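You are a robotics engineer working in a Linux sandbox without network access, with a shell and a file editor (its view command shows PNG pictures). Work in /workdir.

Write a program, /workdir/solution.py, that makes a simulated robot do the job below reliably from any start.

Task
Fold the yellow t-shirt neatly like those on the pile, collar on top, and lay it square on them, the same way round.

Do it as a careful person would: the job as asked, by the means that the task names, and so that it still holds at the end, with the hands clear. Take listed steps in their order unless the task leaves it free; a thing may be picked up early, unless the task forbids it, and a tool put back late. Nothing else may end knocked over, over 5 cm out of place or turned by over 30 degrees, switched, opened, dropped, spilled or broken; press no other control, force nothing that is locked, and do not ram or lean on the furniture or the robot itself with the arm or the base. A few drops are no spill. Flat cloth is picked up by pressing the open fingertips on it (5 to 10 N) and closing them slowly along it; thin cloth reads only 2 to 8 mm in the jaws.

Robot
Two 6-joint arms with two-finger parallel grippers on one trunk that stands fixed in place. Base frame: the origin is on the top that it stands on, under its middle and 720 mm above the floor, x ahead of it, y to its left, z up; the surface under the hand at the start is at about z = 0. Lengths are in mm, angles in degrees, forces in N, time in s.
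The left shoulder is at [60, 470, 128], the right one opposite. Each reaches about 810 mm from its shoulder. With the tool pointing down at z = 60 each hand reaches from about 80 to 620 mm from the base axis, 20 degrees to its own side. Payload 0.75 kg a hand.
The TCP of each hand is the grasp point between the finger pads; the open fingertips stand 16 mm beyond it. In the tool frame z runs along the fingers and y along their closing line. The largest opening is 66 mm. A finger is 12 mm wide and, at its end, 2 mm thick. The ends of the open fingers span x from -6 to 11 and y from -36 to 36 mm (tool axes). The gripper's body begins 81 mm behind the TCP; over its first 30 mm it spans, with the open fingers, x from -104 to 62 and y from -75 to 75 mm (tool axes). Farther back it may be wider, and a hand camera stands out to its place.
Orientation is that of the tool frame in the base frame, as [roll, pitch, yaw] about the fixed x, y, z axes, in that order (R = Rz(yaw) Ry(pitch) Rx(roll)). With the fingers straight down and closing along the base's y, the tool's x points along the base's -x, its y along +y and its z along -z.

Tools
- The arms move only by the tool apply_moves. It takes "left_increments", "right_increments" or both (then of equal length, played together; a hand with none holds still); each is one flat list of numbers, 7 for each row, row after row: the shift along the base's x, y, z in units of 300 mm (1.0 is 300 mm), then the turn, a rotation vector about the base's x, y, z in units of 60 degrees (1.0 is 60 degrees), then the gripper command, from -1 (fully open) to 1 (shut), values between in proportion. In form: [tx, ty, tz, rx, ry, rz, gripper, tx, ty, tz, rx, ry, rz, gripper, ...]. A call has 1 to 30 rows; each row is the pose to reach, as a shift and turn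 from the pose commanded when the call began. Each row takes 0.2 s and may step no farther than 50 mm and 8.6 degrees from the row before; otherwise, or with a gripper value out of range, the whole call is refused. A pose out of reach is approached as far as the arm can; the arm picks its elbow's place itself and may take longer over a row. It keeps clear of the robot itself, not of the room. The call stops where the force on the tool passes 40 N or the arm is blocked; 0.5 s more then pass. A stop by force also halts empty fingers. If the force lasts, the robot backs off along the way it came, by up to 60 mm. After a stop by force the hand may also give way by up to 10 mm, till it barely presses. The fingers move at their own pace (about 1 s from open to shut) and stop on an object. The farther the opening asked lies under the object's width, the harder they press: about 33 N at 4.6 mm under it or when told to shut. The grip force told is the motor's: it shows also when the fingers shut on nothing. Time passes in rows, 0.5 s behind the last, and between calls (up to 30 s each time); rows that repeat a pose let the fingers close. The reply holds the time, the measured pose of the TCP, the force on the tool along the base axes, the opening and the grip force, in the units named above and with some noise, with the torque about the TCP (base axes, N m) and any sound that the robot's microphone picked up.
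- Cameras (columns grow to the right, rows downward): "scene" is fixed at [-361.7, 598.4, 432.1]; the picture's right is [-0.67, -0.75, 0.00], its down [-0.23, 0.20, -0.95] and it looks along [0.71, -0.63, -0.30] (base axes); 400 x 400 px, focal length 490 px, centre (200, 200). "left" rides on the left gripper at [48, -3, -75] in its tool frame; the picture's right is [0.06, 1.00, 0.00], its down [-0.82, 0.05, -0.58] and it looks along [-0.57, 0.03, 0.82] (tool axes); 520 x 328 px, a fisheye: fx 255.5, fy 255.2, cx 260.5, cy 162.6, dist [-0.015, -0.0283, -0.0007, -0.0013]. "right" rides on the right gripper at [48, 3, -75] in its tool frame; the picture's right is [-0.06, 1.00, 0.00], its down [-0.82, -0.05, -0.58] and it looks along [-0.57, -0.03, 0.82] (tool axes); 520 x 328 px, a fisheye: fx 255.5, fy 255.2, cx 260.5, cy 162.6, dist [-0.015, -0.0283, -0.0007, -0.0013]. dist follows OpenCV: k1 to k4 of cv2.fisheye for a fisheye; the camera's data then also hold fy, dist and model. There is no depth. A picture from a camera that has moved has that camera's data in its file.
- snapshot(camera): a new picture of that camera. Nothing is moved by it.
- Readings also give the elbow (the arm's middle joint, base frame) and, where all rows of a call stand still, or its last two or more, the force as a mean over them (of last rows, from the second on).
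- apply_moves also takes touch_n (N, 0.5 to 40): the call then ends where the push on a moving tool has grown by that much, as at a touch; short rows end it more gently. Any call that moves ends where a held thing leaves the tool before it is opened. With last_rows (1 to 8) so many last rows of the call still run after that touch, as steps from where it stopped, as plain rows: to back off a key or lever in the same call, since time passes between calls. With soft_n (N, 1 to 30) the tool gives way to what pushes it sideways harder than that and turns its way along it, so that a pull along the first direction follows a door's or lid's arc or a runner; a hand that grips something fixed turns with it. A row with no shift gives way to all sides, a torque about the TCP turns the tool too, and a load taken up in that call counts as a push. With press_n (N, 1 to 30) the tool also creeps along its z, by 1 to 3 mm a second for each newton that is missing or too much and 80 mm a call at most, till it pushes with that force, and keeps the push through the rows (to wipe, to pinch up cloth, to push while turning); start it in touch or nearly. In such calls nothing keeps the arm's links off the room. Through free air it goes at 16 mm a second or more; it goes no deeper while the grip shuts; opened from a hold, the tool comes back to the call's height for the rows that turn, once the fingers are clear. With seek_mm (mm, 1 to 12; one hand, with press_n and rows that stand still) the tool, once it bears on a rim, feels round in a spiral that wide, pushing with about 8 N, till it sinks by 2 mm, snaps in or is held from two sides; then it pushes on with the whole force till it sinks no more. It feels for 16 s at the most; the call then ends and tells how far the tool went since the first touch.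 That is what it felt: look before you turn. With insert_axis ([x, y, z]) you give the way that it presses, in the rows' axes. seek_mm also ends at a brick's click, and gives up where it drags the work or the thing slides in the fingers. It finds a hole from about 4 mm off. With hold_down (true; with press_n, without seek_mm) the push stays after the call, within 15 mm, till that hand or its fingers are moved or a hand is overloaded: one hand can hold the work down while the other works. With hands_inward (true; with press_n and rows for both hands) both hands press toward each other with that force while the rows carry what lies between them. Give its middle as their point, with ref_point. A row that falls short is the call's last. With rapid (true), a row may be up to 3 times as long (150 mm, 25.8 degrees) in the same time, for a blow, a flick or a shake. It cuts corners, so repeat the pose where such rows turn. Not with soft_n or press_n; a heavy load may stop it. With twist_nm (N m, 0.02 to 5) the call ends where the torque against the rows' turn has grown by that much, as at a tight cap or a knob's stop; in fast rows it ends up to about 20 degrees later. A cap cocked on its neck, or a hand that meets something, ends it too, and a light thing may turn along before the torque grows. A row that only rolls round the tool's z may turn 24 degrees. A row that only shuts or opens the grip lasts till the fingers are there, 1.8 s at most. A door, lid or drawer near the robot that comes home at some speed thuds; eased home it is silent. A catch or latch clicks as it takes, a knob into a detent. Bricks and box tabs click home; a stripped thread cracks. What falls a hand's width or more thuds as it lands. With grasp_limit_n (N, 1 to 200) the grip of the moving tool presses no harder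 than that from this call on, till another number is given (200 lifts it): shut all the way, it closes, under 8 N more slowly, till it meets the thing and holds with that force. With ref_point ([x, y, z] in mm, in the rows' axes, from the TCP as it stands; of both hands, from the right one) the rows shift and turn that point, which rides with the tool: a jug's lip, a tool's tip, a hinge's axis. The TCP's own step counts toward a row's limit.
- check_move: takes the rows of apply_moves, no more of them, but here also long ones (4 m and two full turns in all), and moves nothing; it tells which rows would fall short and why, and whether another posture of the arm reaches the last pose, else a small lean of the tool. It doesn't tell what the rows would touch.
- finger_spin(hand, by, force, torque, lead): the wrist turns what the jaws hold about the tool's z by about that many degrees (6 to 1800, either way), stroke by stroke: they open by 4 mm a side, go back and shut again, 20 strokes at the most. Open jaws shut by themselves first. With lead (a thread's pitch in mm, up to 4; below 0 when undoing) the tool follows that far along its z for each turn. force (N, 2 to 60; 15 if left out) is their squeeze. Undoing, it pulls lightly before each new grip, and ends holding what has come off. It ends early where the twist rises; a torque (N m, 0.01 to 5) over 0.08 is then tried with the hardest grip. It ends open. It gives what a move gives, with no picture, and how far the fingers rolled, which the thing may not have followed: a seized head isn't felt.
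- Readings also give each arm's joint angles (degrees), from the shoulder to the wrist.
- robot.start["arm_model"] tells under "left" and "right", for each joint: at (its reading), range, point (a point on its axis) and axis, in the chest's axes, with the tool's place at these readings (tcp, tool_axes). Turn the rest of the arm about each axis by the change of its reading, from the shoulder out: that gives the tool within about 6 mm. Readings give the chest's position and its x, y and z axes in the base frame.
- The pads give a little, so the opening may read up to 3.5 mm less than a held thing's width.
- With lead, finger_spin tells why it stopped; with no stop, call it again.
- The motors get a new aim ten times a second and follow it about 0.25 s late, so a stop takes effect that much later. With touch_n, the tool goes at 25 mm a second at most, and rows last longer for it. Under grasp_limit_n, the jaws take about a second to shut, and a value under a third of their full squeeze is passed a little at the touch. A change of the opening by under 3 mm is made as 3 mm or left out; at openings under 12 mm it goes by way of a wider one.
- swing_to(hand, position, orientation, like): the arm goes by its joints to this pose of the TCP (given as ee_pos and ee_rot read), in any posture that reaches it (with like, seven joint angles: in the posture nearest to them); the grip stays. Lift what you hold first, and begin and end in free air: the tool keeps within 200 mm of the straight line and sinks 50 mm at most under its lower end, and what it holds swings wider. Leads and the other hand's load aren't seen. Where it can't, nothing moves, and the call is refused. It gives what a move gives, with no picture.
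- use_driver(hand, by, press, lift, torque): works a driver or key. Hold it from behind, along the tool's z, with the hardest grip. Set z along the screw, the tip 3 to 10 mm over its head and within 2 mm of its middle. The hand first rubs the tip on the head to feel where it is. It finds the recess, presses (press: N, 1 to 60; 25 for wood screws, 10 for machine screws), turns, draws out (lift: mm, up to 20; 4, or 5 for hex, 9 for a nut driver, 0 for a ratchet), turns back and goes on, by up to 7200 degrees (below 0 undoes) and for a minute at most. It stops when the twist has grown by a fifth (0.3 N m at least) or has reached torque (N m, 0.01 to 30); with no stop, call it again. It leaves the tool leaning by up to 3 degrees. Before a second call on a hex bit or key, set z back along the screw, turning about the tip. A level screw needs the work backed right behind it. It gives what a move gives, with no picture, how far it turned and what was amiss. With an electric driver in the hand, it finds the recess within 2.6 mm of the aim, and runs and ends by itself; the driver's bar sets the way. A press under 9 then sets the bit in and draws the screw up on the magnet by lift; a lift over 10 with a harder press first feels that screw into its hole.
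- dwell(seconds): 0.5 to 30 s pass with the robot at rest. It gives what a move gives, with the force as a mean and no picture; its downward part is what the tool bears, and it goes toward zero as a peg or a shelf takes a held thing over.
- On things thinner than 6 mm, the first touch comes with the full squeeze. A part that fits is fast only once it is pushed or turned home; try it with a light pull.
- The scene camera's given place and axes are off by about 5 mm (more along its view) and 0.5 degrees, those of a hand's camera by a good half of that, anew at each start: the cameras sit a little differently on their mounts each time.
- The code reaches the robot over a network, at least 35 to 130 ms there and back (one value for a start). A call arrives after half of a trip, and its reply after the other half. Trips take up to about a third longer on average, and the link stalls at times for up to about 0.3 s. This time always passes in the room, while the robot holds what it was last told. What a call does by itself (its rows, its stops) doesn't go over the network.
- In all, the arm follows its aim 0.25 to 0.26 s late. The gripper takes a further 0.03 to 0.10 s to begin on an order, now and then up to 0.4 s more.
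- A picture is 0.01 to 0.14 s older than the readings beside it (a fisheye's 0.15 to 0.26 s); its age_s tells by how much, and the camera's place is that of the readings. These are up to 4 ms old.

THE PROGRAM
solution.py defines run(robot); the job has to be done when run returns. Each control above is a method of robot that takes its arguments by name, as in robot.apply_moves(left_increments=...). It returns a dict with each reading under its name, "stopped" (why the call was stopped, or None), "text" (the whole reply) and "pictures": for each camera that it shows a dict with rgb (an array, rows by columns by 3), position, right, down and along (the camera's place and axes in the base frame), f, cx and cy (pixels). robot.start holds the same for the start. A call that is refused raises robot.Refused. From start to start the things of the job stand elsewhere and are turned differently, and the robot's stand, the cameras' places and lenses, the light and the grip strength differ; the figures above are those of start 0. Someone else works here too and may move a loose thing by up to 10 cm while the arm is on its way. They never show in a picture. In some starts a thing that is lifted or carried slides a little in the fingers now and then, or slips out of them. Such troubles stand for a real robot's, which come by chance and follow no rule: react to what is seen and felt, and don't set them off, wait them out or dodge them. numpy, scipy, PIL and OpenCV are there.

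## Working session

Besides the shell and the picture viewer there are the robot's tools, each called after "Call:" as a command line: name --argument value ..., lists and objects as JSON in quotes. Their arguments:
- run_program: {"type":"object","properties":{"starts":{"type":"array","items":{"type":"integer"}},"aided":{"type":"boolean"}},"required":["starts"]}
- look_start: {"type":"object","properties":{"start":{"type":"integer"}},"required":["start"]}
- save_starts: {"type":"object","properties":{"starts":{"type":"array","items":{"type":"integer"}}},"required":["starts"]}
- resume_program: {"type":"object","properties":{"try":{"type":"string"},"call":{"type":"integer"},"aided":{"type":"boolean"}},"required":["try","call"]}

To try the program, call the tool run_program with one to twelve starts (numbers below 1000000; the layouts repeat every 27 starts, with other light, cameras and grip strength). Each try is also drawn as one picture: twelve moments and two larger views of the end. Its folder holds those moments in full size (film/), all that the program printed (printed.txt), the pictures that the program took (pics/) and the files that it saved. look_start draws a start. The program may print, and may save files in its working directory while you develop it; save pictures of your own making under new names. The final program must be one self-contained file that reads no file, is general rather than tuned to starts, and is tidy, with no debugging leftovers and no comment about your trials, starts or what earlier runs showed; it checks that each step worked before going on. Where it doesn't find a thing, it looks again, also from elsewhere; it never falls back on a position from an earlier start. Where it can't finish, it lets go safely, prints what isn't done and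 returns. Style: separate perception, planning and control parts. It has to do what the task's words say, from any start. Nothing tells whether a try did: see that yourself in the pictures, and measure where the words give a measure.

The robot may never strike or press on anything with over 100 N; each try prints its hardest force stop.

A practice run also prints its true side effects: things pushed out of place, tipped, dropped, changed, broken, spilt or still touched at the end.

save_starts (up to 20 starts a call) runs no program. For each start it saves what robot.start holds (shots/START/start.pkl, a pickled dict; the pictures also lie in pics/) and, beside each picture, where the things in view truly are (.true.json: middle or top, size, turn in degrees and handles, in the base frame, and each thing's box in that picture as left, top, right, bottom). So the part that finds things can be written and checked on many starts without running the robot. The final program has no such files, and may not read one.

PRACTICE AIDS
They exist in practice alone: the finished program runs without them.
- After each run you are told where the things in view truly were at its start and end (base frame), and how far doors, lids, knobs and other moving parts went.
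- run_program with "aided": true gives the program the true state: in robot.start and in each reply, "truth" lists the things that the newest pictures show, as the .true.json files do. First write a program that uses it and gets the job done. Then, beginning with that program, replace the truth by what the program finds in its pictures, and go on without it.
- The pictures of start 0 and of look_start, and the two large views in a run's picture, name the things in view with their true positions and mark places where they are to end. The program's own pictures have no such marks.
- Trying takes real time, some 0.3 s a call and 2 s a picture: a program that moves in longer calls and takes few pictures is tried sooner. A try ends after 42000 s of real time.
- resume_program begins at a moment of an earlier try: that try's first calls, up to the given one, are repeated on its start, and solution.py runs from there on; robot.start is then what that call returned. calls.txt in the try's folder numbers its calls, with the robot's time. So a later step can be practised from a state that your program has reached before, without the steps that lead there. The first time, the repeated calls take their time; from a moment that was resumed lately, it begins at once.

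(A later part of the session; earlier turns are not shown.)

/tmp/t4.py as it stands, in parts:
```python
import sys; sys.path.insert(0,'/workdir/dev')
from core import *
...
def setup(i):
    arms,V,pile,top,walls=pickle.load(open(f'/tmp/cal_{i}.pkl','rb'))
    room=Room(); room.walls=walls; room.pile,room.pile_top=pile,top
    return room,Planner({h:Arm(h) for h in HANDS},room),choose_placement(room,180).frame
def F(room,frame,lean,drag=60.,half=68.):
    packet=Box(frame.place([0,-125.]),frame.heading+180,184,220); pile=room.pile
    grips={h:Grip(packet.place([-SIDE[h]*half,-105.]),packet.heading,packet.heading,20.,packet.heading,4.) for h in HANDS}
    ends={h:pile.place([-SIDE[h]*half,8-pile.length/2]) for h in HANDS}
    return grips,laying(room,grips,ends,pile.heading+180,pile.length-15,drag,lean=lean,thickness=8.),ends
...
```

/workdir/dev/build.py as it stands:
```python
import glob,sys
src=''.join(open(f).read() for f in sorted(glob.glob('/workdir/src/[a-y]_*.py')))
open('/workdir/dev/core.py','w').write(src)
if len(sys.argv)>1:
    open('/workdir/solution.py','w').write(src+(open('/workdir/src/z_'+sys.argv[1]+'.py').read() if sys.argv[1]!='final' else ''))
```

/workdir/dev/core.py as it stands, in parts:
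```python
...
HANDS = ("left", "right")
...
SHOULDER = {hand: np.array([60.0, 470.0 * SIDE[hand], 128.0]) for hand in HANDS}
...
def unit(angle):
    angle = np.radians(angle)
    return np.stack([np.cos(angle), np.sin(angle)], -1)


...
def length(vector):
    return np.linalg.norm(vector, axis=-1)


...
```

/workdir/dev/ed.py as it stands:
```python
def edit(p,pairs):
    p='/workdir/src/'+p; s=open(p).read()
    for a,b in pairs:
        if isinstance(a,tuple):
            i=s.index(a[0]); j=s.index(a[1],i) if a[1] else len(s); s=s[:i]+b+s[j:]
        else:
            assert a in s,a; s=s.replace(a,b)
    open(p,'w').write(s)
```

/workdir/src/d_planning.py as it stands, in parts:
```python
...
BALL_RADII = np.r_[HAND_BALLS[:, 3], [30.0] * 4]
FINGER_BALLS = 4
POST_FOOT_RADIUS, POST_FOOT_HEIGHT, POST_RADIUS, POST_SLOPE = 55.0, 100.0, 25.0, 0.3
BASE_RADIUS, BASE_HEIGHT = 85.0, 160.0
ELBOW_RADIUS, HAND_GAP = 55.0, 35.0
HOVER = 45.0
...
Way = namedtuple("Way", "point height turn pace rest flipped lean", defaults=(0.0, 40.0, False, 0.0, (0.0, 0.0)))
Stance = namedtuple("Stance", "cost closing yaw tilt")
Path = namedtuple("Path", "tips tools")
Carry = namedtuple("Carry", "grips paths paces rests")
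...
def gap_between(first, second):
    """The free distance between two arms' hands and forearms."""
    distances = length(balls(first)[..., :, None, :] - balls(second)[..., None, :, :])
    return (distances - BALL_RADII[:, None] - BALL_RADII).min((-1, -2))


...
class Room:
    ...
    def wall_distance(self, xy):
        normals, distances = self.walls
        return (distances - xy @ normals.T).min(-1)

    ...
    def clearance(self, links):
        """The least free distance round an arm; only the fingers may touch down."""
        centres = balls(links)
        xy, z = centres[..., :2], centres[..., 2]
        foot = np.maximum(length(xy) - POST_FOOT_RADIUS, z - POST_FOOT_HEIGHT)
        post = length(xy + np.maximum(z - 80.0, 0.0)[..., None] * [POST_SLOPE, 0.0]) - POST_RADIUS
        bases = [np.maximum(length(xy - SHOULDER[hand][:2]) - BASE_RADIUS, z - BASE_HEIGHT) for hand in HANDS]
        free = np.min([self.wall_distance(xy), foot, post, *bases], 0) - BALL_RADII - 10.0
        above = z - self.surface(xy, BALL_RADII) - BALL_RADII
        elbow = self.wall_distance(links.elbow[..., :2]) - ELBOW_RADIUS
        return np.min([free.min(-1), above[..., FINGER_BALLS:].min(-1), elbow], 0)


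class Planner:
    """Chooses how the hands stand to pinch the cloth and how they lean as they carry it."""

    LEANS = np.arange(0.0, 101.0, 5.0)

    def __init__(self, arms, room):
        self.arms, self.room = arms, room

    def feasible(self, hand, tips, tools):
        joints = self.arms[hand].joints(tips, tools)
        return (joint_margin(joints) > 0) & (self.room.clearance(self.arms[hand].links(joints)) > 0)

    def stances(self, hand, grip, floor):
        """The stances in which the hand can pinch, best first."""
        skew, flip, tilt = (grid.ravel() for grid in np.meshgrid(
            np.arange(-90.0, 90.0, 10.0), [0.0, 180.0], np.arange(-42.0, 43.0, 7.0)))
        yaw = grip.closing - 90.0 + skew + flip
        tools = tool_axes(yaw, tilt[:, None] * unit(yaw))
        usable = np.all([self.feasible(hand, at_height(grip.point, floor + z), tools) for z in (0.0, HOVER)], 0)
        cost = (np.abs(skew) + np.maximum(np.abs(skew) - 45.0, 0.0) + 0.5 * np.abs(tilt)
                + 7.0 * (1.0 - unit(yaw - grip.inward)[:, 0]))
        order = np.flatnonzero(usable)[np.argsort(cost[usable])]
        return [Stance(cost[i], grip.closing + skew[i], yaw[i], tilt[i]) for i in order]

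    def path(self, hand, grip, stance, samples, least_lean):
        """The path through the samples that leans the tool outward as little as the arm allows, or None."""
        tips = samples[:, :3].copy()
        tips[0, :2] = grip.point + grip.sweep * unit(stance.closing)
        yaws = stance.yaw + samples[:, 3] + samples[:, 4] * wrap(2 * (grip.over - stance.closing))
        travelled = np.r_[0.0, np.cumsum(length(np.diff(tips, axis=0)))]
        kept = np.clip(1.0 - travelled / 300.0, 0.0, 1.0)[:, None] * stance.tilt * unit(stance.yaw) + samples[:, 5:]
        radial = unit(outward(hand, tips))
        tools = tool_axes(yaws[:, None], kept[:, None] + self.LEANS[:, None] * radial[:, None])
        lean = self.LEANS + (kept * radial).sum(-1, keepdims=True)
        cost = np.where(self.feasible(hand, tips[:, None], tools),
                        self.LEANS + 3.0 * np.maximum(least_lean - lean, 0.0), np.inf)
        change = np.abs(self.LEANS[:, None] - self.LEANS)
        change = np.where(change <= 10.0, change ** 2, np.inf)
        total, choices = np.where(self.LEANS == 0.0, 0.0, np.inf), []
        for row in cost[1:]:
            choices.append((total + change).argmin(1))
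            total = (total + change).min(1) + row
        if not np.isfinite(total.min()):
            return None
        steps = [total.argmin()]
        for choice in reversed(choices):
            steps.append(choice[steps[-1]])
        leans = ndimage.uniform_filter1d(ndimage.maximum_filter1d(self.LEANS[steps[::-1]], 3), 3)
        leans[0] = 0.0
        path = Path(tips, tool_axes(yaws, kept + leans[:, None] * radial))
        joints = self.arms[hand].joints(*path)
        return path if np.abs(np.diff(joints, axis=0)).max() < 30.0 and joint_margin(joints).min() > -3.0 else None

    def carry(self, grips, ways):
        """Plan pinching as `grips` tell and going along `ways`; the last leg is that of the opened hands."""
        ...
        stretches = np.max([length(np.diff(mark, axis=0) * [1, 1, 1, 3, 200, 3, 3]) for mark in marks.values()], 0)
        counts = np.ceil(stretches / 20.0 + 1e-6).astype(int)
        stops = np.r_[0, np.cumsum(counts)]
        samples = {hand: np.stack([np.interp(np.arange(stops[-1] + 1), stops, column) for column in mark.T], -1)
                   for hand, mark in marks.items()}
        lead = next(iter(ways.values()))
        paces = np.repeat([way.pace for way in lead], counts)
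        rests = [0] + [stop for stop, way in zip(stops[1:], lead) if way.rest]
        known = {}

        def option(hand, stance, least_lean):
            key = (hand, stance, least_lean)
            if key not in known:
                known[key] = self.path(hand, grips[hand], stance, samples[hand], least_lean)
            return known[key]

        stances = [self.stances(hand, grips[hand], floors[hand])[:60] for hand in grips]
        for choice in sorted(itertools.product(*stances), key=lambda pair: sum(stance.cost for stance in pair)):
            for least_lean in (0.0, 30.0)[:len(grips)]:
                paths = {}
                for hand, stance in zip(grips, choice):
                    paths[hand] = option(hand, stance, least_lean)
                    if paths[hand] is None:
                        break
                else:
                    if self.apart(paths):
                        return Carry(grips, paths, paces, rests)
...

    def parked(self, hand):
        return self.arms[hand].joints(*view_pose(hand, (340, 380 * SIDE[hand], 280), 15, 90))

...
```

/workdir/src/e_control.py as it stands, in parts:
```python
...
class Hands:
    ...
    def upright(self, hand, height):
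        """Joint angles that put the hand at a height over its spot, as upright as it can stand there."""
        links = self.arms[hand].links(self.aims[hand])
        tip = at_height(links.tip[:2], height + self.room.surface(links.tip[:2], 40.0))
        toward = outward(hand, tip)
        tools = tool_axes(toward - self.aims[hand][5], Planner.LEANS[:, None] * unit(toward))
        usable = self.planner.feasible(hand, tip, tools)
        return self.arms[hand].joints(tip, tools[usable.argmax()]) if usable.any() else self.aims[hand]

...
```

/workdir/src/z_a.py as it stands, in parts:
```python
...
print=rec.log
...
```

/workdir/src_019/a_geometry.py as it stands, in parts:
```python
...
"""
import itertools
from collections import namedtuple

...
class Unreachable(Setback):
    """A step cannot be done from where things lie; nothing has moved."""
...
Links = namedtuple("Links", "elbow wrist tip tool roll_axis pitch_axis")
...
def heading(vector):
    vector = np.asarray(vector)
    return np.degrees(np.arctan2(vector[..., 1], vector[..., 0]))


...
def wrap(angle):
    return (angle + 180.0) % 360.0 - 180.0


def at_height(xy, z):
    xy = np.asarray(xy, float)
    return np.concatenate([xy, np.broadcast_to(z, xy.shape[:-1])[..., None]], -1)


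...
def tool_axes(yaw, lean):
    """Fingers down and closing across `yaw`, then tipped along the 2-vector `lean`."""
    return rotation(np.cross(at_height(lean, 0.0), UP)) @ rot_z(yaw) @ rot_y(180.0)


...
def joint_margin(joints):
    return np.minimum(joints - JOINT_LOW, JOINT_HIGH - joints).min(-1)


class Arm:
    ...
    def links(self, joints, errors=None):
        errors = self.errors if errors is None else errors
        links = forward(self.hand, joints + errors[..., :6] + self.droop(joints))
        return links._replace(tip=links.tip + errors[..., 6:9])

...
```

View /workdir/pics/a.png

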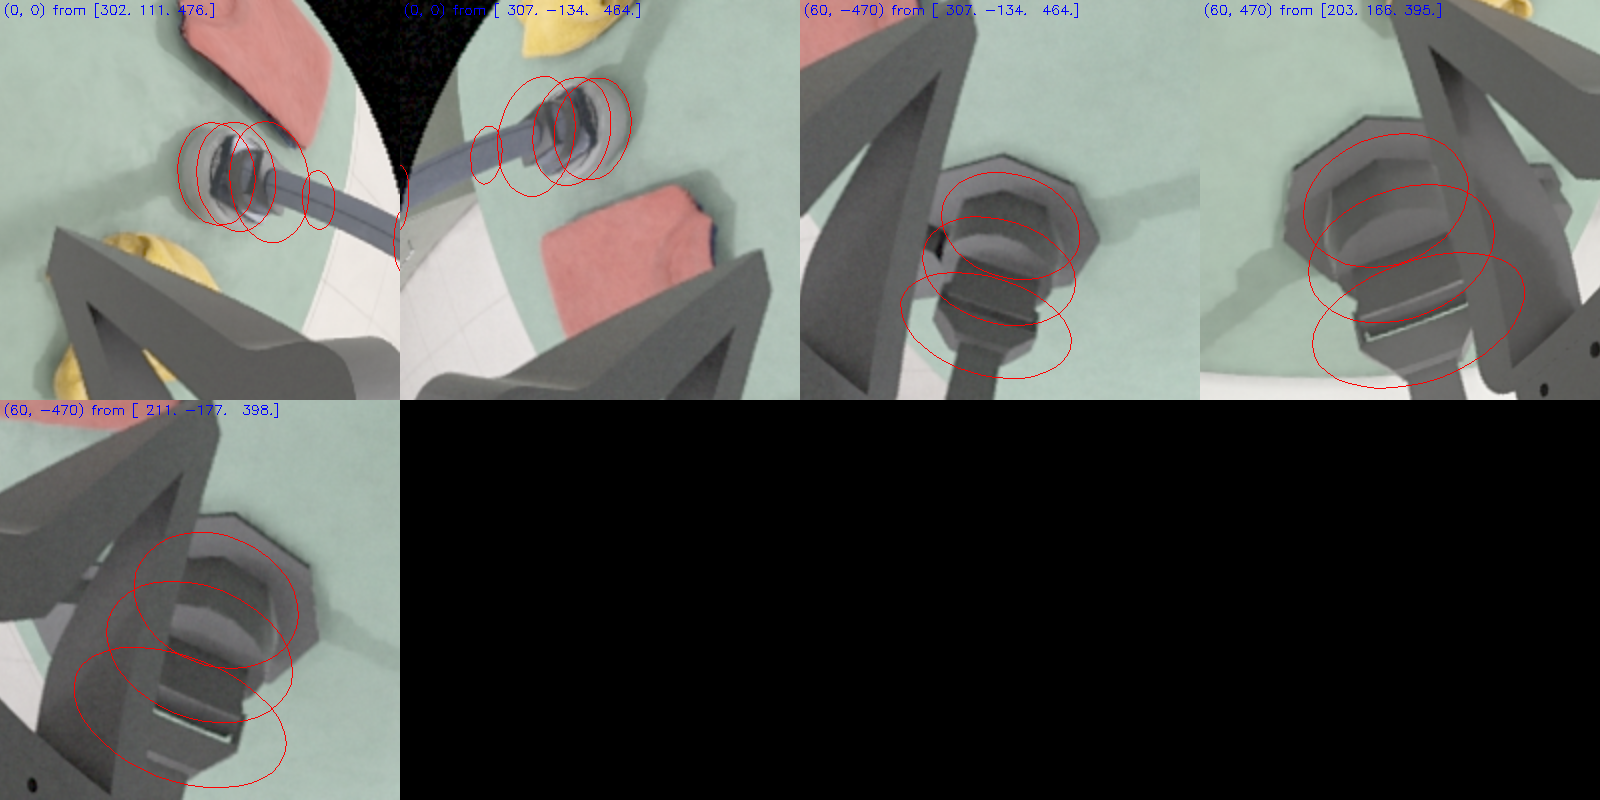

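```bash
cd /workdir/dev && cat > /tmp/e4.py <<'EOF'
import sys; sys.path.insert(0,'/workdir/dev')
from ed import edit
edit('d_planning.py',[
(('POST_FOOT_RADIUS, POST_FOOT_HEIGHT','ELBOW_RADIUS'),'''POST_FOOT_RADIUS, POST_RADIUS, POST_SLOPE = 55.0, 22.0, 0.3
# The post's foot and the arms' bases as upright drums: x, y, radius and height.
DRUMS = [(0.0, 0.0, POST_FOOT_RADIUS, 45.0), (0.0, 0.0, 42.0, 100.0),
         *((*SHOULDER[hand][:2], 65.0, 160.0) for hand in HANDS)]
'''),
(('        foot = np.maximum(length(xy)','        above = '),'''        post = length(xy + np.maximum(z - 80.0, 0.0)[..., None] * [POST_SLOPE, 0.0]) - POST_RADIUS
        drums = [np.maximum(length(xy - [x, y]) - radius, z - height) for x, y, radius, height in DRUMS]
        free = np.min([self.wall_distance(xy), post, *drums], 0) - BALL_RADII - 10.0
'''),
('LEANS = np.arange(0.0, 101.0, 5.0)','LEANS = np.arange(-25.0, 101.0, 5.0)'),
('self.LEANS + 3.0 * np.maximum(least_lean - lean, 0.0), np.inf)','np.abs(self.LEANS) + 3.0 * np.maximum(least_lean - lean, 0.0), np.inf)'),
('''        leans = ndimage.uniform_filter1d(ndimage.maximum_filter1d(self.LEANS[steps[::-1]], 3), 3)
''','''        leans = self.LEANS[steps[::-1]]
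        leans = np.where(leans < 0.0, leans, ndimage.maximum_filter1d(leans, 3))
        leans = ndimage.uniform_filter1d(leans, 3)
'''),
('for least_lean in (0.0, 30.0)[:len(grips)]:','for least_lean in (-90.0, 30.0)[:len(grips)]:'),
])
edit('e_control.py',[
('Planner.LEANS[:, None] * unit(toward))','np.arange(0.0, 101.0, 5.0)[:, None] * unit(toward))')])
EOF
python3 /tmp/e4.py; python3 build.py a; time python3 /tmp/t4.py
```

```text
 0 [ 157. -215.]   28 L[  37. -202.] 673 R 154 | ok ok NO | ok ok NO | ok ok NO | ok ok NO
 2 [ 172. -217.]  -13 L[  89. -129.] 600 R 208 | ok ok ok | ok ok ok | ok ok ok | ok ok ok
 3 [ 146. -236.]   19 L[  27. -204.] 675 R 137 | ok ok NO | ok ok NO | ok ok NO | ok ok ok
 4 [ 141. -235.]    3 L[  37. -173.] 643 R 162 | ok ok NO | ok ok ok | ok ok ok | ok ok ok
 5 [  56. -176.]  -12 L[-29. -89.] 566 R 274 | NO ok NO | ok ok ok | ok ok ok | ok ok ok
 6 [ 137. -156.]   -2 L[ 37. -85.] 555 R 251 | ok ok ok | ok ok ok | ok ok ok | ok ok ok
10 [  86. -205.]   17 L[ -30. -169.] 645 R 178 | NO ok NO | ok ok ok | ok ok ok | ok ok ok
14 [  -3. -178.]   -8 L[-94. -95.] 586 R 297 | NO ok NO | NO ok NO | ok ok NO | ok ok NO
15 [ 178. -250.]  -10 L[  90. -165.] 636 R 171 | ok ok NO | ok ok ok | ok ok ok | ok ok ok
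17 [  63. -222.]   -2 L[ -36. -150.] 628 R 210 | NO ok NO | ok ok NO | ok ok NO | ok ok ok
21 [  57. -251.]   -6 L[ -37. -173.] 650 R 197 | NO ok NO | ok ok NO | ok ok NO | ok ok NO
22 [  77. -262.]   -7 L[ -17. -182.] 657 R 179 | NO ok NO | ok ok NO | ok ok NO | ok ok NO
real	3m59.215s
user	3m51.880s
sys	0m0.819s
```

```bash
cd /workdir/dev && cat > /tmp/e5.py <<'EOF'
import sys; sys.path.insert(0,'/workdir/dev')
from ed import edit
edit('d_planning.py',[
(('    def feasible(self','    def stances'),'''    def links(self, hand, tips, tools):
        return self.arms[hand].links(self.arms[hand].joints(tips, tools))

    def feasible(self, hand, tips, tools):
        joints = self.arms[hand].joints(tips, tools)
        return (joint_margin(joints) > 0) & (self.room.clearance(self.arms[hand].links(joints)) > 0)

'''),
('''    def path(self, hand, grip, stance, samples, least_lean):
        """The path through the samples that leans the tool outward as little as the arm allows, or None."""''',
'''    def path(self, hand, grip, stance, samples, other_arm=None):
        """The path through the samples that leans the tool as little as the arm and the other arm allow, or None."""'''),
(('        lean = self.LEANS + (kept','        change = np.abs'),'''        cost = np.where(self.feasible(hand, tips[:, None], tools), np.abs(self.LEANS), np.inf)
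        if other_arm:
            gap = gap_between(self.links(hand, tips[:, None], tools), Links(*(part[:, None] for part in other_arm)))
            cost += np.maximum(HAND_GAP + 10.0 - gap, 0.0) ** 2
'''),
(('        known = {}\n','    def parked'),'''
        @functools.lru_cache(None)
        def alone(hand, stance):
            return self.path(hand, grips[hand], stance, samples[hand])

        def pinch_pose(hand, stance):
            return Path(at_height(grips[hand].point, floors[hand]), stance.tool())

        stances = [[(hand, stance) for stance in self.stances(hand, grips[hand], floors[hand])[:60]] for hand in grips]
        choices = sorted(itertools.product(*stances), key=lambda choice: sum(stance.cost for _, stance in choice))
        possible = (dict(choice) for choice in choices if all(alone(*entry) for entry in choice)
                    and self.apart({entry[0]: pinch_pose(*entry) for entry in choice}))
        for choice in itertools.islice(possible, 40):
            paths = {hand: alone(hand, stance) for hand, stance in choice.items()}
            for hand, other in itertools.permutations(grips, 2):
                if not self.apart(paths):
                    paths[hand] = self.path(hand, grips[hand], choice[hand], samples[hand],
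                                            self.links(other, *paths[other])) or paths[hand]
            if self.apart(paths):
                return Carry(grips, paths, paces, rests)
        raise Unreachable("the hands cannot reach that far")

    def apart(self, paths):
        return len(paths) < 2 or gap_between(*(self.links(hand, *paths[hand]) for hand in HANDS)).min() > HAND_GAP

'''),
('Stance = namedtuple("Stance", "cost closing yaw tilt")','Stance = namedtuple("Stance", "cost closing yaw tilt")'),
('stance.tool())','tool_axes(stance.yaw, stance.tilt * unit(stance.yaw)))'),
])
edit('a_geometry.py',[('import itertools\n','import functools\nimport itertools\n')])
EOF
python3 /tmp/e5.py; python3 build.py a; cat > /tmp/t6.py <<'EOF'
exec(open('/tmp/t4.py').read().split("if __name__")[0])
for i in map(int,sys.argv[1:]):
    room,P,frame=setup(i); s=f'{i:2d} {room.pile.centre} {room.pile.heading:4.0f}'
    for lean in (0,20,35,45):
        grips,ways,ends=F(room,frame,lean); t=time.time()
        try:
            p=P.carry(grips,ways); s+=f' | ok {lean} {time.time()-t:.1f}s'
            for h in HANDS:
                T=p.paths[h].tools; ln=np.degrees(np.arccos(np.clip(-T[:,2,2],-1,1))); s+=f' {h[0]} sk {wrap(2*(heading(T[0][:,1])-grips[h].closing))/2:.0f} lean {ln[0]:.0f}/{ln[p.rests[1]]:.0f}/{ln[p.rests[2]]:.0f}'
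            break
        except Unreachable: s+=f' | NO {time.time()-t:.1f}s'
    print(s,flush=True)
EOF
python3 /tmp/t6.py 0 2 3 4 5 6 > /tmp/o1 & python3 /tmp/t6.py 10 14 15 17 21 22 > /tmp/o2; wait; cat /tmp/o1 /tmp/o2
```

```text
 0 [ 157. -215.]   28 | ok 0 2.9s l sk 0 lean 21/50/50 r sk 0 lean 42/0/0
 2 [ 172. -217.]  -13 | ok 0 1.3s l sk 0 lean 0/55/42 r sk 0 lean 35/0/0
 3 [ 146. -236.]   19 | ok 0 5.3s l sk 10 lean 21/50/50 r sk 0 lean 42/0/5
 4 [ 141. -235.]    3 | ok 0 2.9s l sk 0 lean 21/50/47 r sk 0 lean 42/0/0
 5 [  56. -176.]  -12 | NO 1.1s | ok 20 1.5s l sk 0 lean 0/45/23 r sk 0 lean 35/0/28
 6 [ 137. -156.]   -2 | ok 0 1.8s l sk -10 lean 0/45/8 r sk 0 lean 28/0/25
10 [  86. -205.]   17 | NO 1.1s | ok 20 5.5s l sk 10 lean 21/50/47 r sk 0 lean 42/0/0
14 [  -3. -178.]   -8 | NO 1.0s | NO 1.0s | NO 2.4s | NO 2.8s
15 [ 178. -250.]  -10 | ok 0 1.3s l sk 0 lean 0/60/45 r sk 0 lean 35/0/0
17 [  63. -222.]   -2 | NO 1.1s | ok 20 1.9s l sk -10 lean 0/45/29 r sk 0 lean 28/0/20
21 [  57. -251.]   -6 | NO 1.1s | ok 20 1.4s l sk 0 lean 0/50/31 r sk 0 lean 35/0/15
22 [  77. -262.]   -7 | NO 1.1s | ok 20 2.8s l sk 0 lean 21/55/51 r sk 0 lean 42/0/0
```

```bash
cd /workdir && ls && wc -l src/*.py && python3 dev/build.py a && cd dev && (time timeout 550 python3 dry.py 0 21) 2>&1 | tail -60
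```

```text
dev
locks
pics
runs
shots
solution.py
src
src_019
start0
  165 src/a_geometry.py
  388 src/b_perception.py
  113 src/c_shape.py
  324 src/d_planning.py
  195 src/e_control.py
  242 src/f_job.py
   66 src/z_a.py
 1493 total
pile [ 156.9 -214.6   28.3  177.7  215.3] 41.0 placement (array([376.,  84.]), np.float64(117.5))
0 drag cpu 12.9 sim 15.9 awake 12.2  l [ 84. 219.] skew 0 lean 0/65/0 top 520
0 lay_by_ends cpu 3.0 sim 16.2 awake 10.8  l [560. 348.] skew 0 lean 0/0/0 top 340 r [329.  -4.] skew 0 lean 0/20/15 top 340
VARIANT flip (135.0, 0.0)
0 lay_by_hem cpu 2.8 sim 19.4 awake 14.0  l [277. 240.] skew 0 lean 0/40/35 top 425 r [284. -52.] skew 0 lean 0/90/0 top 425
VARIANT side (180.0, 0.0)
 fold [-2.  84.9] (np.True_, np.True_) shape [376.5  79.7] 118.3 [] 0.6
0 fold_side cpu 1.1 sim 13.8 awake 8.0  l [530. 276.] skew 0 lean 0/0/0 top 90 r [601. -29.] skew -40 lean 42/42/13 top 82
 fold [182.   85.7] (np.True_, np.True_) shape [377.5  80.2] 118.2 [-2. 84.] 0.6
0 fold_side cpu 1.1 sim 14.8 awake 7.4  l [130.  61.] skew 0 lean 0/0/0 top 90 r [ 344. -168.] skew 0 lean 0/0/0 top 82
VARIANT half ('collar', 0.0)
 strip [378.1  77.9 118.3 185.  421.2]
0 fold_half cpu 1.2 sim 18.8 awake 10.4  l [360. 283.] skew 0 lean 0/60/55 top 90 r [218. 207.] skew 10 lean 42/42/20 top 90
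VARIANT drag 50.0
 packet [437.  -31.5 298.  183.1 222.4]
0 lay_on_pile cpu 3.7 sim 21.6 awake 13.4  l [441.  91.] skew 0 lean 28/55/50 top 266 r [332.  33.] skew 0 lean 42/42/3 top 266
on the pile: [0.7 0.5] [  0.1 180.6 217.8  11.9] None
0 total sim 319 awake 76
pile [  57.2 -251.4   -6.2  181.   220.6] 38.0 placement (array([360.,  60.]), np.float64(110.0))
21 drag cpu 10.6 sim 17.3 awake 11.8  l [147. 217.] skew 0 lean 0/65/0 top 520
21 lay_by_ends cpu 1.1 sim 18.2 awake 10.6  l [509. 387.] skew 0 lean 0/10/10 top 340 r [323.   6.] skew 0 lean 0/10/10 top 340
VARIANT flip (135.0, 30.0)
21 lay_by_hem cpu 3.6 sim 22.0 awake 14.2  l [260. 241.] skew 0 lean 0/50/45 top 425 r [242. -51.] skew 0 lean 0/85/0 top 425
VARIANT side (180.0, 30.0)
 fold [-2.  86.5] (np.True_, np.True_) shape [373.4  59.6] 108.4 [] 0.7
21 fold_side cpu 1.0 sim 17.4 awake 8.6  l [558. 226.] skew 0 lean 21/21/0 top 90 r [576. -87.] skew 50 lean 35/35/15 top 82
 fold [182.   88.9] (np.True_, np.True_) shape [374.3  59.9] 108.4 [-2. 84.] 0.6
21 fold_side cpu 1.1 sim 14.8 awake 7.6  l [127.  82.] skew 0 lean 0/0/0 top 90 r [ 299. -179.] skew 0 lean 0/0/0 top 82
VARIANT half ('hem', 0.0)
 strip [374.5  57.6 108.4 184.1 421. ]
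21 fold_half cpu 1.1 sim 13.3 awake 9.0  r [ 440. -139.] skew 0 lean 0/55/50 top 90
VARIANT drag 75.0
 packet [342.  153.6 108.3 183.5 217.4]
   !! t=254.4 clearance -9 margin 6
   !! t=255.8 clearance -2 margin 16
21 lay_on_pile cpu 4.6 sim 21.0 awake 13.4  l [434.  74.] skew -20 lean 0/60/35 top 269 r [317.  36.] skew 0 lean 28/37/20 top 269
on the pile: [-0.2  0.3] [  0.4 183.3 224.4  12.2] None
21 total sim 280 awake 75

real	1m2.035s
user	1m4.031s
sys	0m0.896s
```

```bash
cd /workdir && cat src/f_job.py src/z_a.py
```

```text
# ---------------------------------------------------------------------------
# The job
# ---------------------------------------------------------------------------

STEP_LIMIT = 60
HEM_FITS, SHIRT_FITS = 7.0, 14.0
FRONT_SEAM = 0.03
TAPER = 2.0


class Job:
    """Looks at the shirt, checks the last step, and has the hands do the next."""

    HEM_FLIP = (135.0, 0.0)
    SIDE_FOLD = (135.0, 0.0)
    HALF = "collar"
    DRAG, COMB = 60.0, 0.0

    def __init__(self, robot):
        self.room = Room()
        self.hands = Hands(robot, self.room)
        self.stage = self.survey
        self.reference = self.placement = self.shape = self.box = None
        self.held = []
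        self.lays = self.tries = 0

    def enter(self, stage):
        self.stage, self.tries = stage, 0

    def require(self, condition, trouble):
        """Begin anew with spreading the shirt unless the condition holds."""
        if not condition:
            self.enter(self.spread)
            raise Setback(trouble)

    # Looking

    def survey(self):
        self.hands.bend_elbows()
        views = self.hands.views(LOOK + LOOK_AGAIN + SURVEY)
        calibrate(self.hands.arms, views)
        self.reference = table_texture(views)
        self.room.walls = find_walls(views)
        self.room.pile, self.room.pile_top = find_pile(views)
        self.placement = choose_placement(self.room, self.room.pile.width)
        self.enter(self.spread)

    def views(self, stations):
        views = self.hands.views(stations)
        for view in views:
            register(view, self.reference)
        return views

    def look(self, height):
        views = self.views(LOOK)
        try:
            outline = Outline(views, height)
            if outline.poorly_seen < 0.02:
                return outline
        except Setback:
            pass
        return Outline(views + self.views(LOOK_AGAIN), height)

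    # Moving the cloth

    def attempt(self, outline, options):
        """Carry out the first of the options, pairs of grips and ways, that the hands can reach."""
        for grips, ways in options:
            try:
                plan = self.hands.planner.carry(grips, ways)
            except Unreachable:
                continue
            self.hands.carry(plan, outline)
            return [way[-1].point for way in ways.values()]
        raise Unreachable("the hands cannot reach the shirt as it lies")

    def drag(self, outline, corners):
        """Hang the shirt from one corner and trail it out on the table."""
        self.lays = 0
        self.held = self.attempt(outline, (
            ({"left": grip}, {"left": dragging(self.room, grip, grip.inward + 180.0 + swerve, more)})
            for grip in map(outline.grip, corners)
            for swerve in (0.0, -45.0, 45.0, -90.0, 90.0) for more in (0.0, 360.0, -360.0)))

    def lay_by_ends(self, outline, corners):
        """Hold the shirt by two corners, and lay it out away from the robot."""
        grips = dict(zip(HANDS, sorted(map(outline.grip, corners), key=lambda grip: -grip.point[1])))
        gap = min(length(grips["left"].point - grips["right"].point) + 10.0, SLEEVE_GAP)
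        pile_side = max(self.room.pile.place([side * self.room.pile.width / 2, self.room.pile.length / 2])[1]
                        for side in (1, -1))
        middle = np.array([min(self.room.wall_distance(np.array([300.0, 0.0])) + 225.0, 590.0),
                           np.clip(pile_side + 185.0, 70.0, 130.0)])
        ends = {hand: middle + [0.0, SIDE[hand] * gap / 2] for hand in HANDS}
        closings = {hand: -15.0 * SIDE[hand] for hand in HANDS}
        self.lays += 1
        self.held = self.attempt(outline, ((grips, laying(self.room, grips, ends, 0.0, SLEEVE_HANG, drag, closings))
                                           for drag in (90.0, 40.0, 0.0)))

    def lay_by_hem(self, outline, shape):
        """Hold the shirt by its hem corners, and lay it in its place the other side up."""
        closing, comb = self.HEM_FLIP
        axis, frame = shape.frame.heading, self.placement.frame
        grips = [outline.edge_grip(shape.corner(HEM, HEM_INWARD, side), axis + side * (closing - 90.0), axis)
                 for side in (1, -1)]
        grips = dict(zip(HANDS, sorted(grips, key=lambda grip: -grip.point[1])))
        gap = length(swept(grips["left"]) - swept(grips["right"])) + 2.0
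        ends = {hand: frame.place([SIDE[hand] * gap / 2, HEM[1] + 25.0]) for hand in HANDS}
        self.attempt(outline, ((grips, laying(self.room, grips, ends, frame.heading + 180.0, HEM_HANG - 10.0, drag,
                                              flipped=1.0, comb=comb)) for drag in (70.0, 45.0, 20.0, -10.0)))

    def fold_side(self, outline, fold, sleeve, hem):
        """Roll a side over the fold line: the left hand takes the sleeve, the right one the hem."""
        closing, comb = self.SIDE_FOLD
        frame, side = self.shape.frame, round(unit(fold[0])[0])
        along, over = frame.local(outline.points)[:, 1], frame.heading + 90.0 * side
        sleeves = [outline.edge_grip(outline.outermost(over + 180.0, along > 60.0), over, over)]
        hems = [outline.edge_grip(outline.outermost(over + 135.0 * side, along < 0.0),
                                  frame.heading + side * (closing - 90.0), over)]
        hems += [outline.edge_grip(outline.outermost(over + 180.0, np.abs(along - HEM[1] - up) < 6.0), over, over)
                 for up in (35.0, 55.0, 75.0)]
        options = [{hand: grip for hand, grip in zip(HANDS, pair) if grip}
                   for pair in itertools.product(sleeves if sleeve else [None], hems if hem else [None])]
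        self.attempt(outline, ((grips, {hand: folding(grip, frame, fold, 7.0, comb) for hand, grip in grips.items()})
                               for grips in options))

    def fold_half(self, outline, strip):
        """Fold the strip in half."""
        if self.HALF == "collar":
            fold, over = (90.0, strip.length / 2 - self.room.pile.length - 13.0), strip.heading + 180.0
            options = [{hand: outline.edge_grip(outline.outermost(strip.heading - 45.0 * SIDE[hand]), over, over, 1.0)
                        for hand in HANDS}]
        else:
            fold, over = (-90.0, self.room.pile.length - strip.length / 2), strip.heading
            options = [{"right": outline.edge_grip(Corner(strip.place([0.0, -strip.length / 2]), over), over, over)}]
        self.attempt(outline, ((grips, {hand: folding(grip, strip, fold, 12.0, self.COMB)
                                        for hand, grip in grips.items()}) for grips in options))
        self.box = strip._replace(heading=over)

    def lay_on_pile(self, outline, packet):
        """Hang the folded shirt from its folded edge, and lay it on the pile from the collar's end on."""
        pile, hand_side = self.room.pile, np.sign(packet.local(packet.centre + [0.0, 1.0])[0])
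        grips = {}
        for hand in HANDS:
            side = hand_side * SIDE[hand]
            corner = packet.local(outline.outermost(packet.heading - 135.0 * side).point) - [14.0 * side, 0.0]
            grips[hand] = outline.edge_grip(Corner(packet.place(corner), packet.heading), packet.heading,
                                            packet.heading, 4.0)
        ends = {hand: pile.place([-hand_side * packet.local(grip.point)[0], 8.0 - pile.length / 2])
                for hand, grip in grips.items()}
        self.attempt(outline, ((grips, laying(self.room, grips, ends, pile.heading + 180.0, pile.length - 15.0,
                                              self.DRAG, lean=lean, thickness=8.0)) for lean in (0.0, 20.0, 35.0, 45.0)))

    # The stages

    def spread(self):
        """Take the next step toward a shirt that lies flat and face down in its place."""
        outline = self.look(3.0)
        held, self.held = self.held, []
        self.shape = self.placement.fitted(outline)
        frame = self.shape.frame
        if self.shape.misfit(outline) < SHIRT_FITS and abs(wrap(frame.heading - self.placement.frame.heading)) < 25.0:
            if neckline_strength(outline.views, "yellow", frame.place([0.0, COLLAR[1]]), frame.heading, 3.0) > FRONT_SEAM:
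                return self.drag(outline, [outline.outermost(frame.heading + 75.0)])
            self.enter(self.fold_sides)
            return self.fold_sides(outline)
        misfit, shape = find_hem(outline)
        pair = far_pair(outline, held) if self.lays < 3 else None
        try:
            if misfit < HEM_FITS:
                return self.lay_by_hem(outline, shape)
            if pair:
                return self.lay_by_ends(outline, pair)
        except Unreachable:
            pass

        def awkwardness(corner):
            return (corner.angle + 0.8 * abs(wrap(outward("left", outline.centre) - corner.inward))
                    + 200.0 * any(length(corner.point - point) < 100.0 for point in held))

        self.drag(outline, sorted(outline.corners(), key=awkwardness))

    def fold_sides(self, outline=None):
        """Fold in the far side and then the near one, until nothing stands out."""
        outline = outline or self.look(6.0)
        self.shape = self.shape.fitted(outline)
        points = self.shape.frame.local(outline.points)
        width = self.room.pile.width - 8.0
        offsets = [width / 2, width / 2]
        if self.shape.folds:
            offsets[1] = np.clip(width - self.shape.folds[0][1], width / 2 - 12.0, width / 2 + 12.0)
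        for index, fold in enumerate(zip((-TAPER, 180.0 + TAPER), offsets)):
            beyond = beyond_fold(points, *fold)[0][:, 0]
            sleeve, hem = beyond[points[:, 1] > 0.0].max() > 25.0, beyond[points[:, 1] < -100.0].max() > 25.0
            if sleeve or hem:
                self.tries += 1
                self.require(self.tries <= 4, "the sides do not stay folded")
                self.fold_side(outline, fold, sleeve, hem)
                if index == len(self.shape.folds):
                    self.shape = self.shape.folded_along(fold)
                return
        self.enter(self.halve)
        self.halve(outline)

    def halve(self, outline=None):
        outline = outline or self.look(8.0)
        strip = outline.long_box(self.shape.frame.heading)
        self.require(strip.length > 380.0, "the folded sides have come undone")
        self.fold_half(outline, strip)
        self.enter(self.stack)

    def stack(self):
        outline = self.look(14.0)
        packet = Box.around(outline.points, self.box.heading)
        self.require(packet.length < 260.0, "the shirt is not folded in half")
        self.lay_on_pile(outline, packet)
        self.enter(self.inspect)

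    def inspect(self):
        self.look(self.room.pile_top + 14.0)
        self.stage = None

    def recover(self):
        for _ in range(3):
            try:
                return self.hands.let_go()
            except (Setback, self.hands.robot.Refused) as trouble:
                print("Setback:", trouble)


def run(robot):
    job = Job(robot)
    for _ in range(STEP_LIMIT):
        try:
            job.stage()
        except (Setback, robot.Refused) as trouble:
            print("Setback:", trouble)
            job.recover()
        if job.stage is None:
            print("The yellow t-shirt lies folded on the pile.")
            return
    print("Not done: the yellow t-shirt does not lie neatly folded on the pile.")

import sys,os; sys.path.insert(0,'/workdir/dev')
import rec,time,traceback
print=rec.log
def pick(stage,options):
    k=0
    while True:
        try: os.close(os.open(f'/workdir/locks/{stage}_{k}',os.O_CREAT|os.O_EXCL)); break
        except FileExistsError: k+=1
    print('VARIANT',stage,options[k%len(options)]); return options[k%len(options)]
class Dev(Job):
    picked=None
    def variant(self,name,options):
        self.picked=self.picked or {}
        if name not in self.picked: self.picked[name]=pick(name,options)
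        return self.picked[name]
    def look(self,height):
        o=Job.look(self,height)
        rec.dump(dict(kind='look',n=self.hands.robot.n,height=height,nviews=len(o.views),play=[v.play for v in o.views],errors={h:a.errors for h,a in self.hands.arms.items()},points=o.points,truth=self.hands.robot.Y,pile=tuple(self.room.pile),top=self.room.pile_top,walls=self.room.walls,shape=self.shape and (tuple(self.shape.frame),self.shape.folds)))
        return o
    def require(self,c,t):
        if not c:
            print('REQUIRE',t)
            if self.stage==self.fold_sides: self.enter(self.halve); raise Setback(t)
    def lay_by_hem(self,*a):
        self.HEM_FLIP=self.variant('flip',[(135.,0.),(135.,30.),(90.,30.)]); Job.lay_by_hem(self,*a)
    def fold_side(self,outline,fold,*a):
        self.SIDE_FOLD=self.variant('side',[(135.,0.),(135.,30.),(180.,0.),(180.,30.)]); print(' fold',np.round(fold,1),a,'shape',self.shape.frame.centre,round(self.shape.frame.heading,1),np.ravel(self.shape.folds),round(self.shape.misfit(outline),1)); Job.fold_side(self,outline,fold,*a)
    def fold_half(self,o,b):
        self.HALF,self.COMB=self.variant('half',[('collar',0.),('hem',0.),('collar',30.)]); print(' strip',np.r_[b.centre,b[1:]])
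        try: Job.fold_half(self,o,b)
        except Unreachable: self.picked['half']=('collar',0.); raise
    def lay_on_pile(self,o,b):
        self.DRAG=self.variant('drag',[50.,75.]); print(' packet',np.r_[b.centre,b[1:]]); Job.lay_on_pile(self,o,b)
    def inspect(self):
        R=self.hands.robot; R.snapshot(camera='scene'); o=self.look(self.room.pile_top+14.); p=self.room.pile
        b,seam=collar_box(o.views,'yellow',o.points,self.room.pile_top+20.)
        print('on the pile:',p.local(b.centre),np.round([wrap(b.heading-p.heading),b.width,b.length,100*seam],1),R.Y); self.stage=None
def traced(name):
    f=getattr(Dev,name)
    def g(self,*a,**k):
        print('STEP',name,'call',self.hands.robot.n,'real',round(time.time()-self.hands.robot.t0)); self.hands.robot.tag=name; return f(self,*a,**k)
    setattr(Dev,name,g)
for name in('drag','lay_by_hem','lay_by_ends','fold_side','fold_half','lay_on_pile'): traced(name)
_carry=Hands.carry
def carry(self,plan,outline):
    z=next(iter(plan.paths.values())).tips[:,2]; r=list(plan.rests)
    if self.robot.tag=='lay_on_pile': r.insert(2,r[1]+int(np.argmax(z[r[1]:]<170)))
    if self.robot.tag in('fold_half',): r.insert(1,int(.55*r[1]))
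    plan=plan._replace(rests=r)
    rec.dump(dict(kind='plan',n=self.robot.n,tag=self.robot.tag,paths={h:tuple(p) for h,p in plan.paths.items()},rests=plan.rests,grips={h:tuple(c) for h,c in plan.grips.items()})); return _carry(self,plan,outline)
Hands.carry=carry
_shift=Outline.shift_in
def shift_in(self,*a):
    s=_shift(self,*a); print('  shift',s); return s
Outline.shift_in=shift_in
def script(job,R):
    job.survey(); print('pile',np.r_[job.room.pile.centre,job.room.pile[1:]],job.room.pile_top,'placement',job.placement.frame[:2]); bad=0
    while job.stage and bad<6:
        if time.time()-R.t0>(2700 if job.stage==job.spread else 4700): job.look(3.); return
        try: job.stage()
        except (Setback,R.Refused) as e: print('SETBACK',e); bad+=1; job.recover()
def run(robot):
    R=rec.Rec(robot)
    try: script(Dev(R),R)
    except Exception: print(traceback.format_exc())
```

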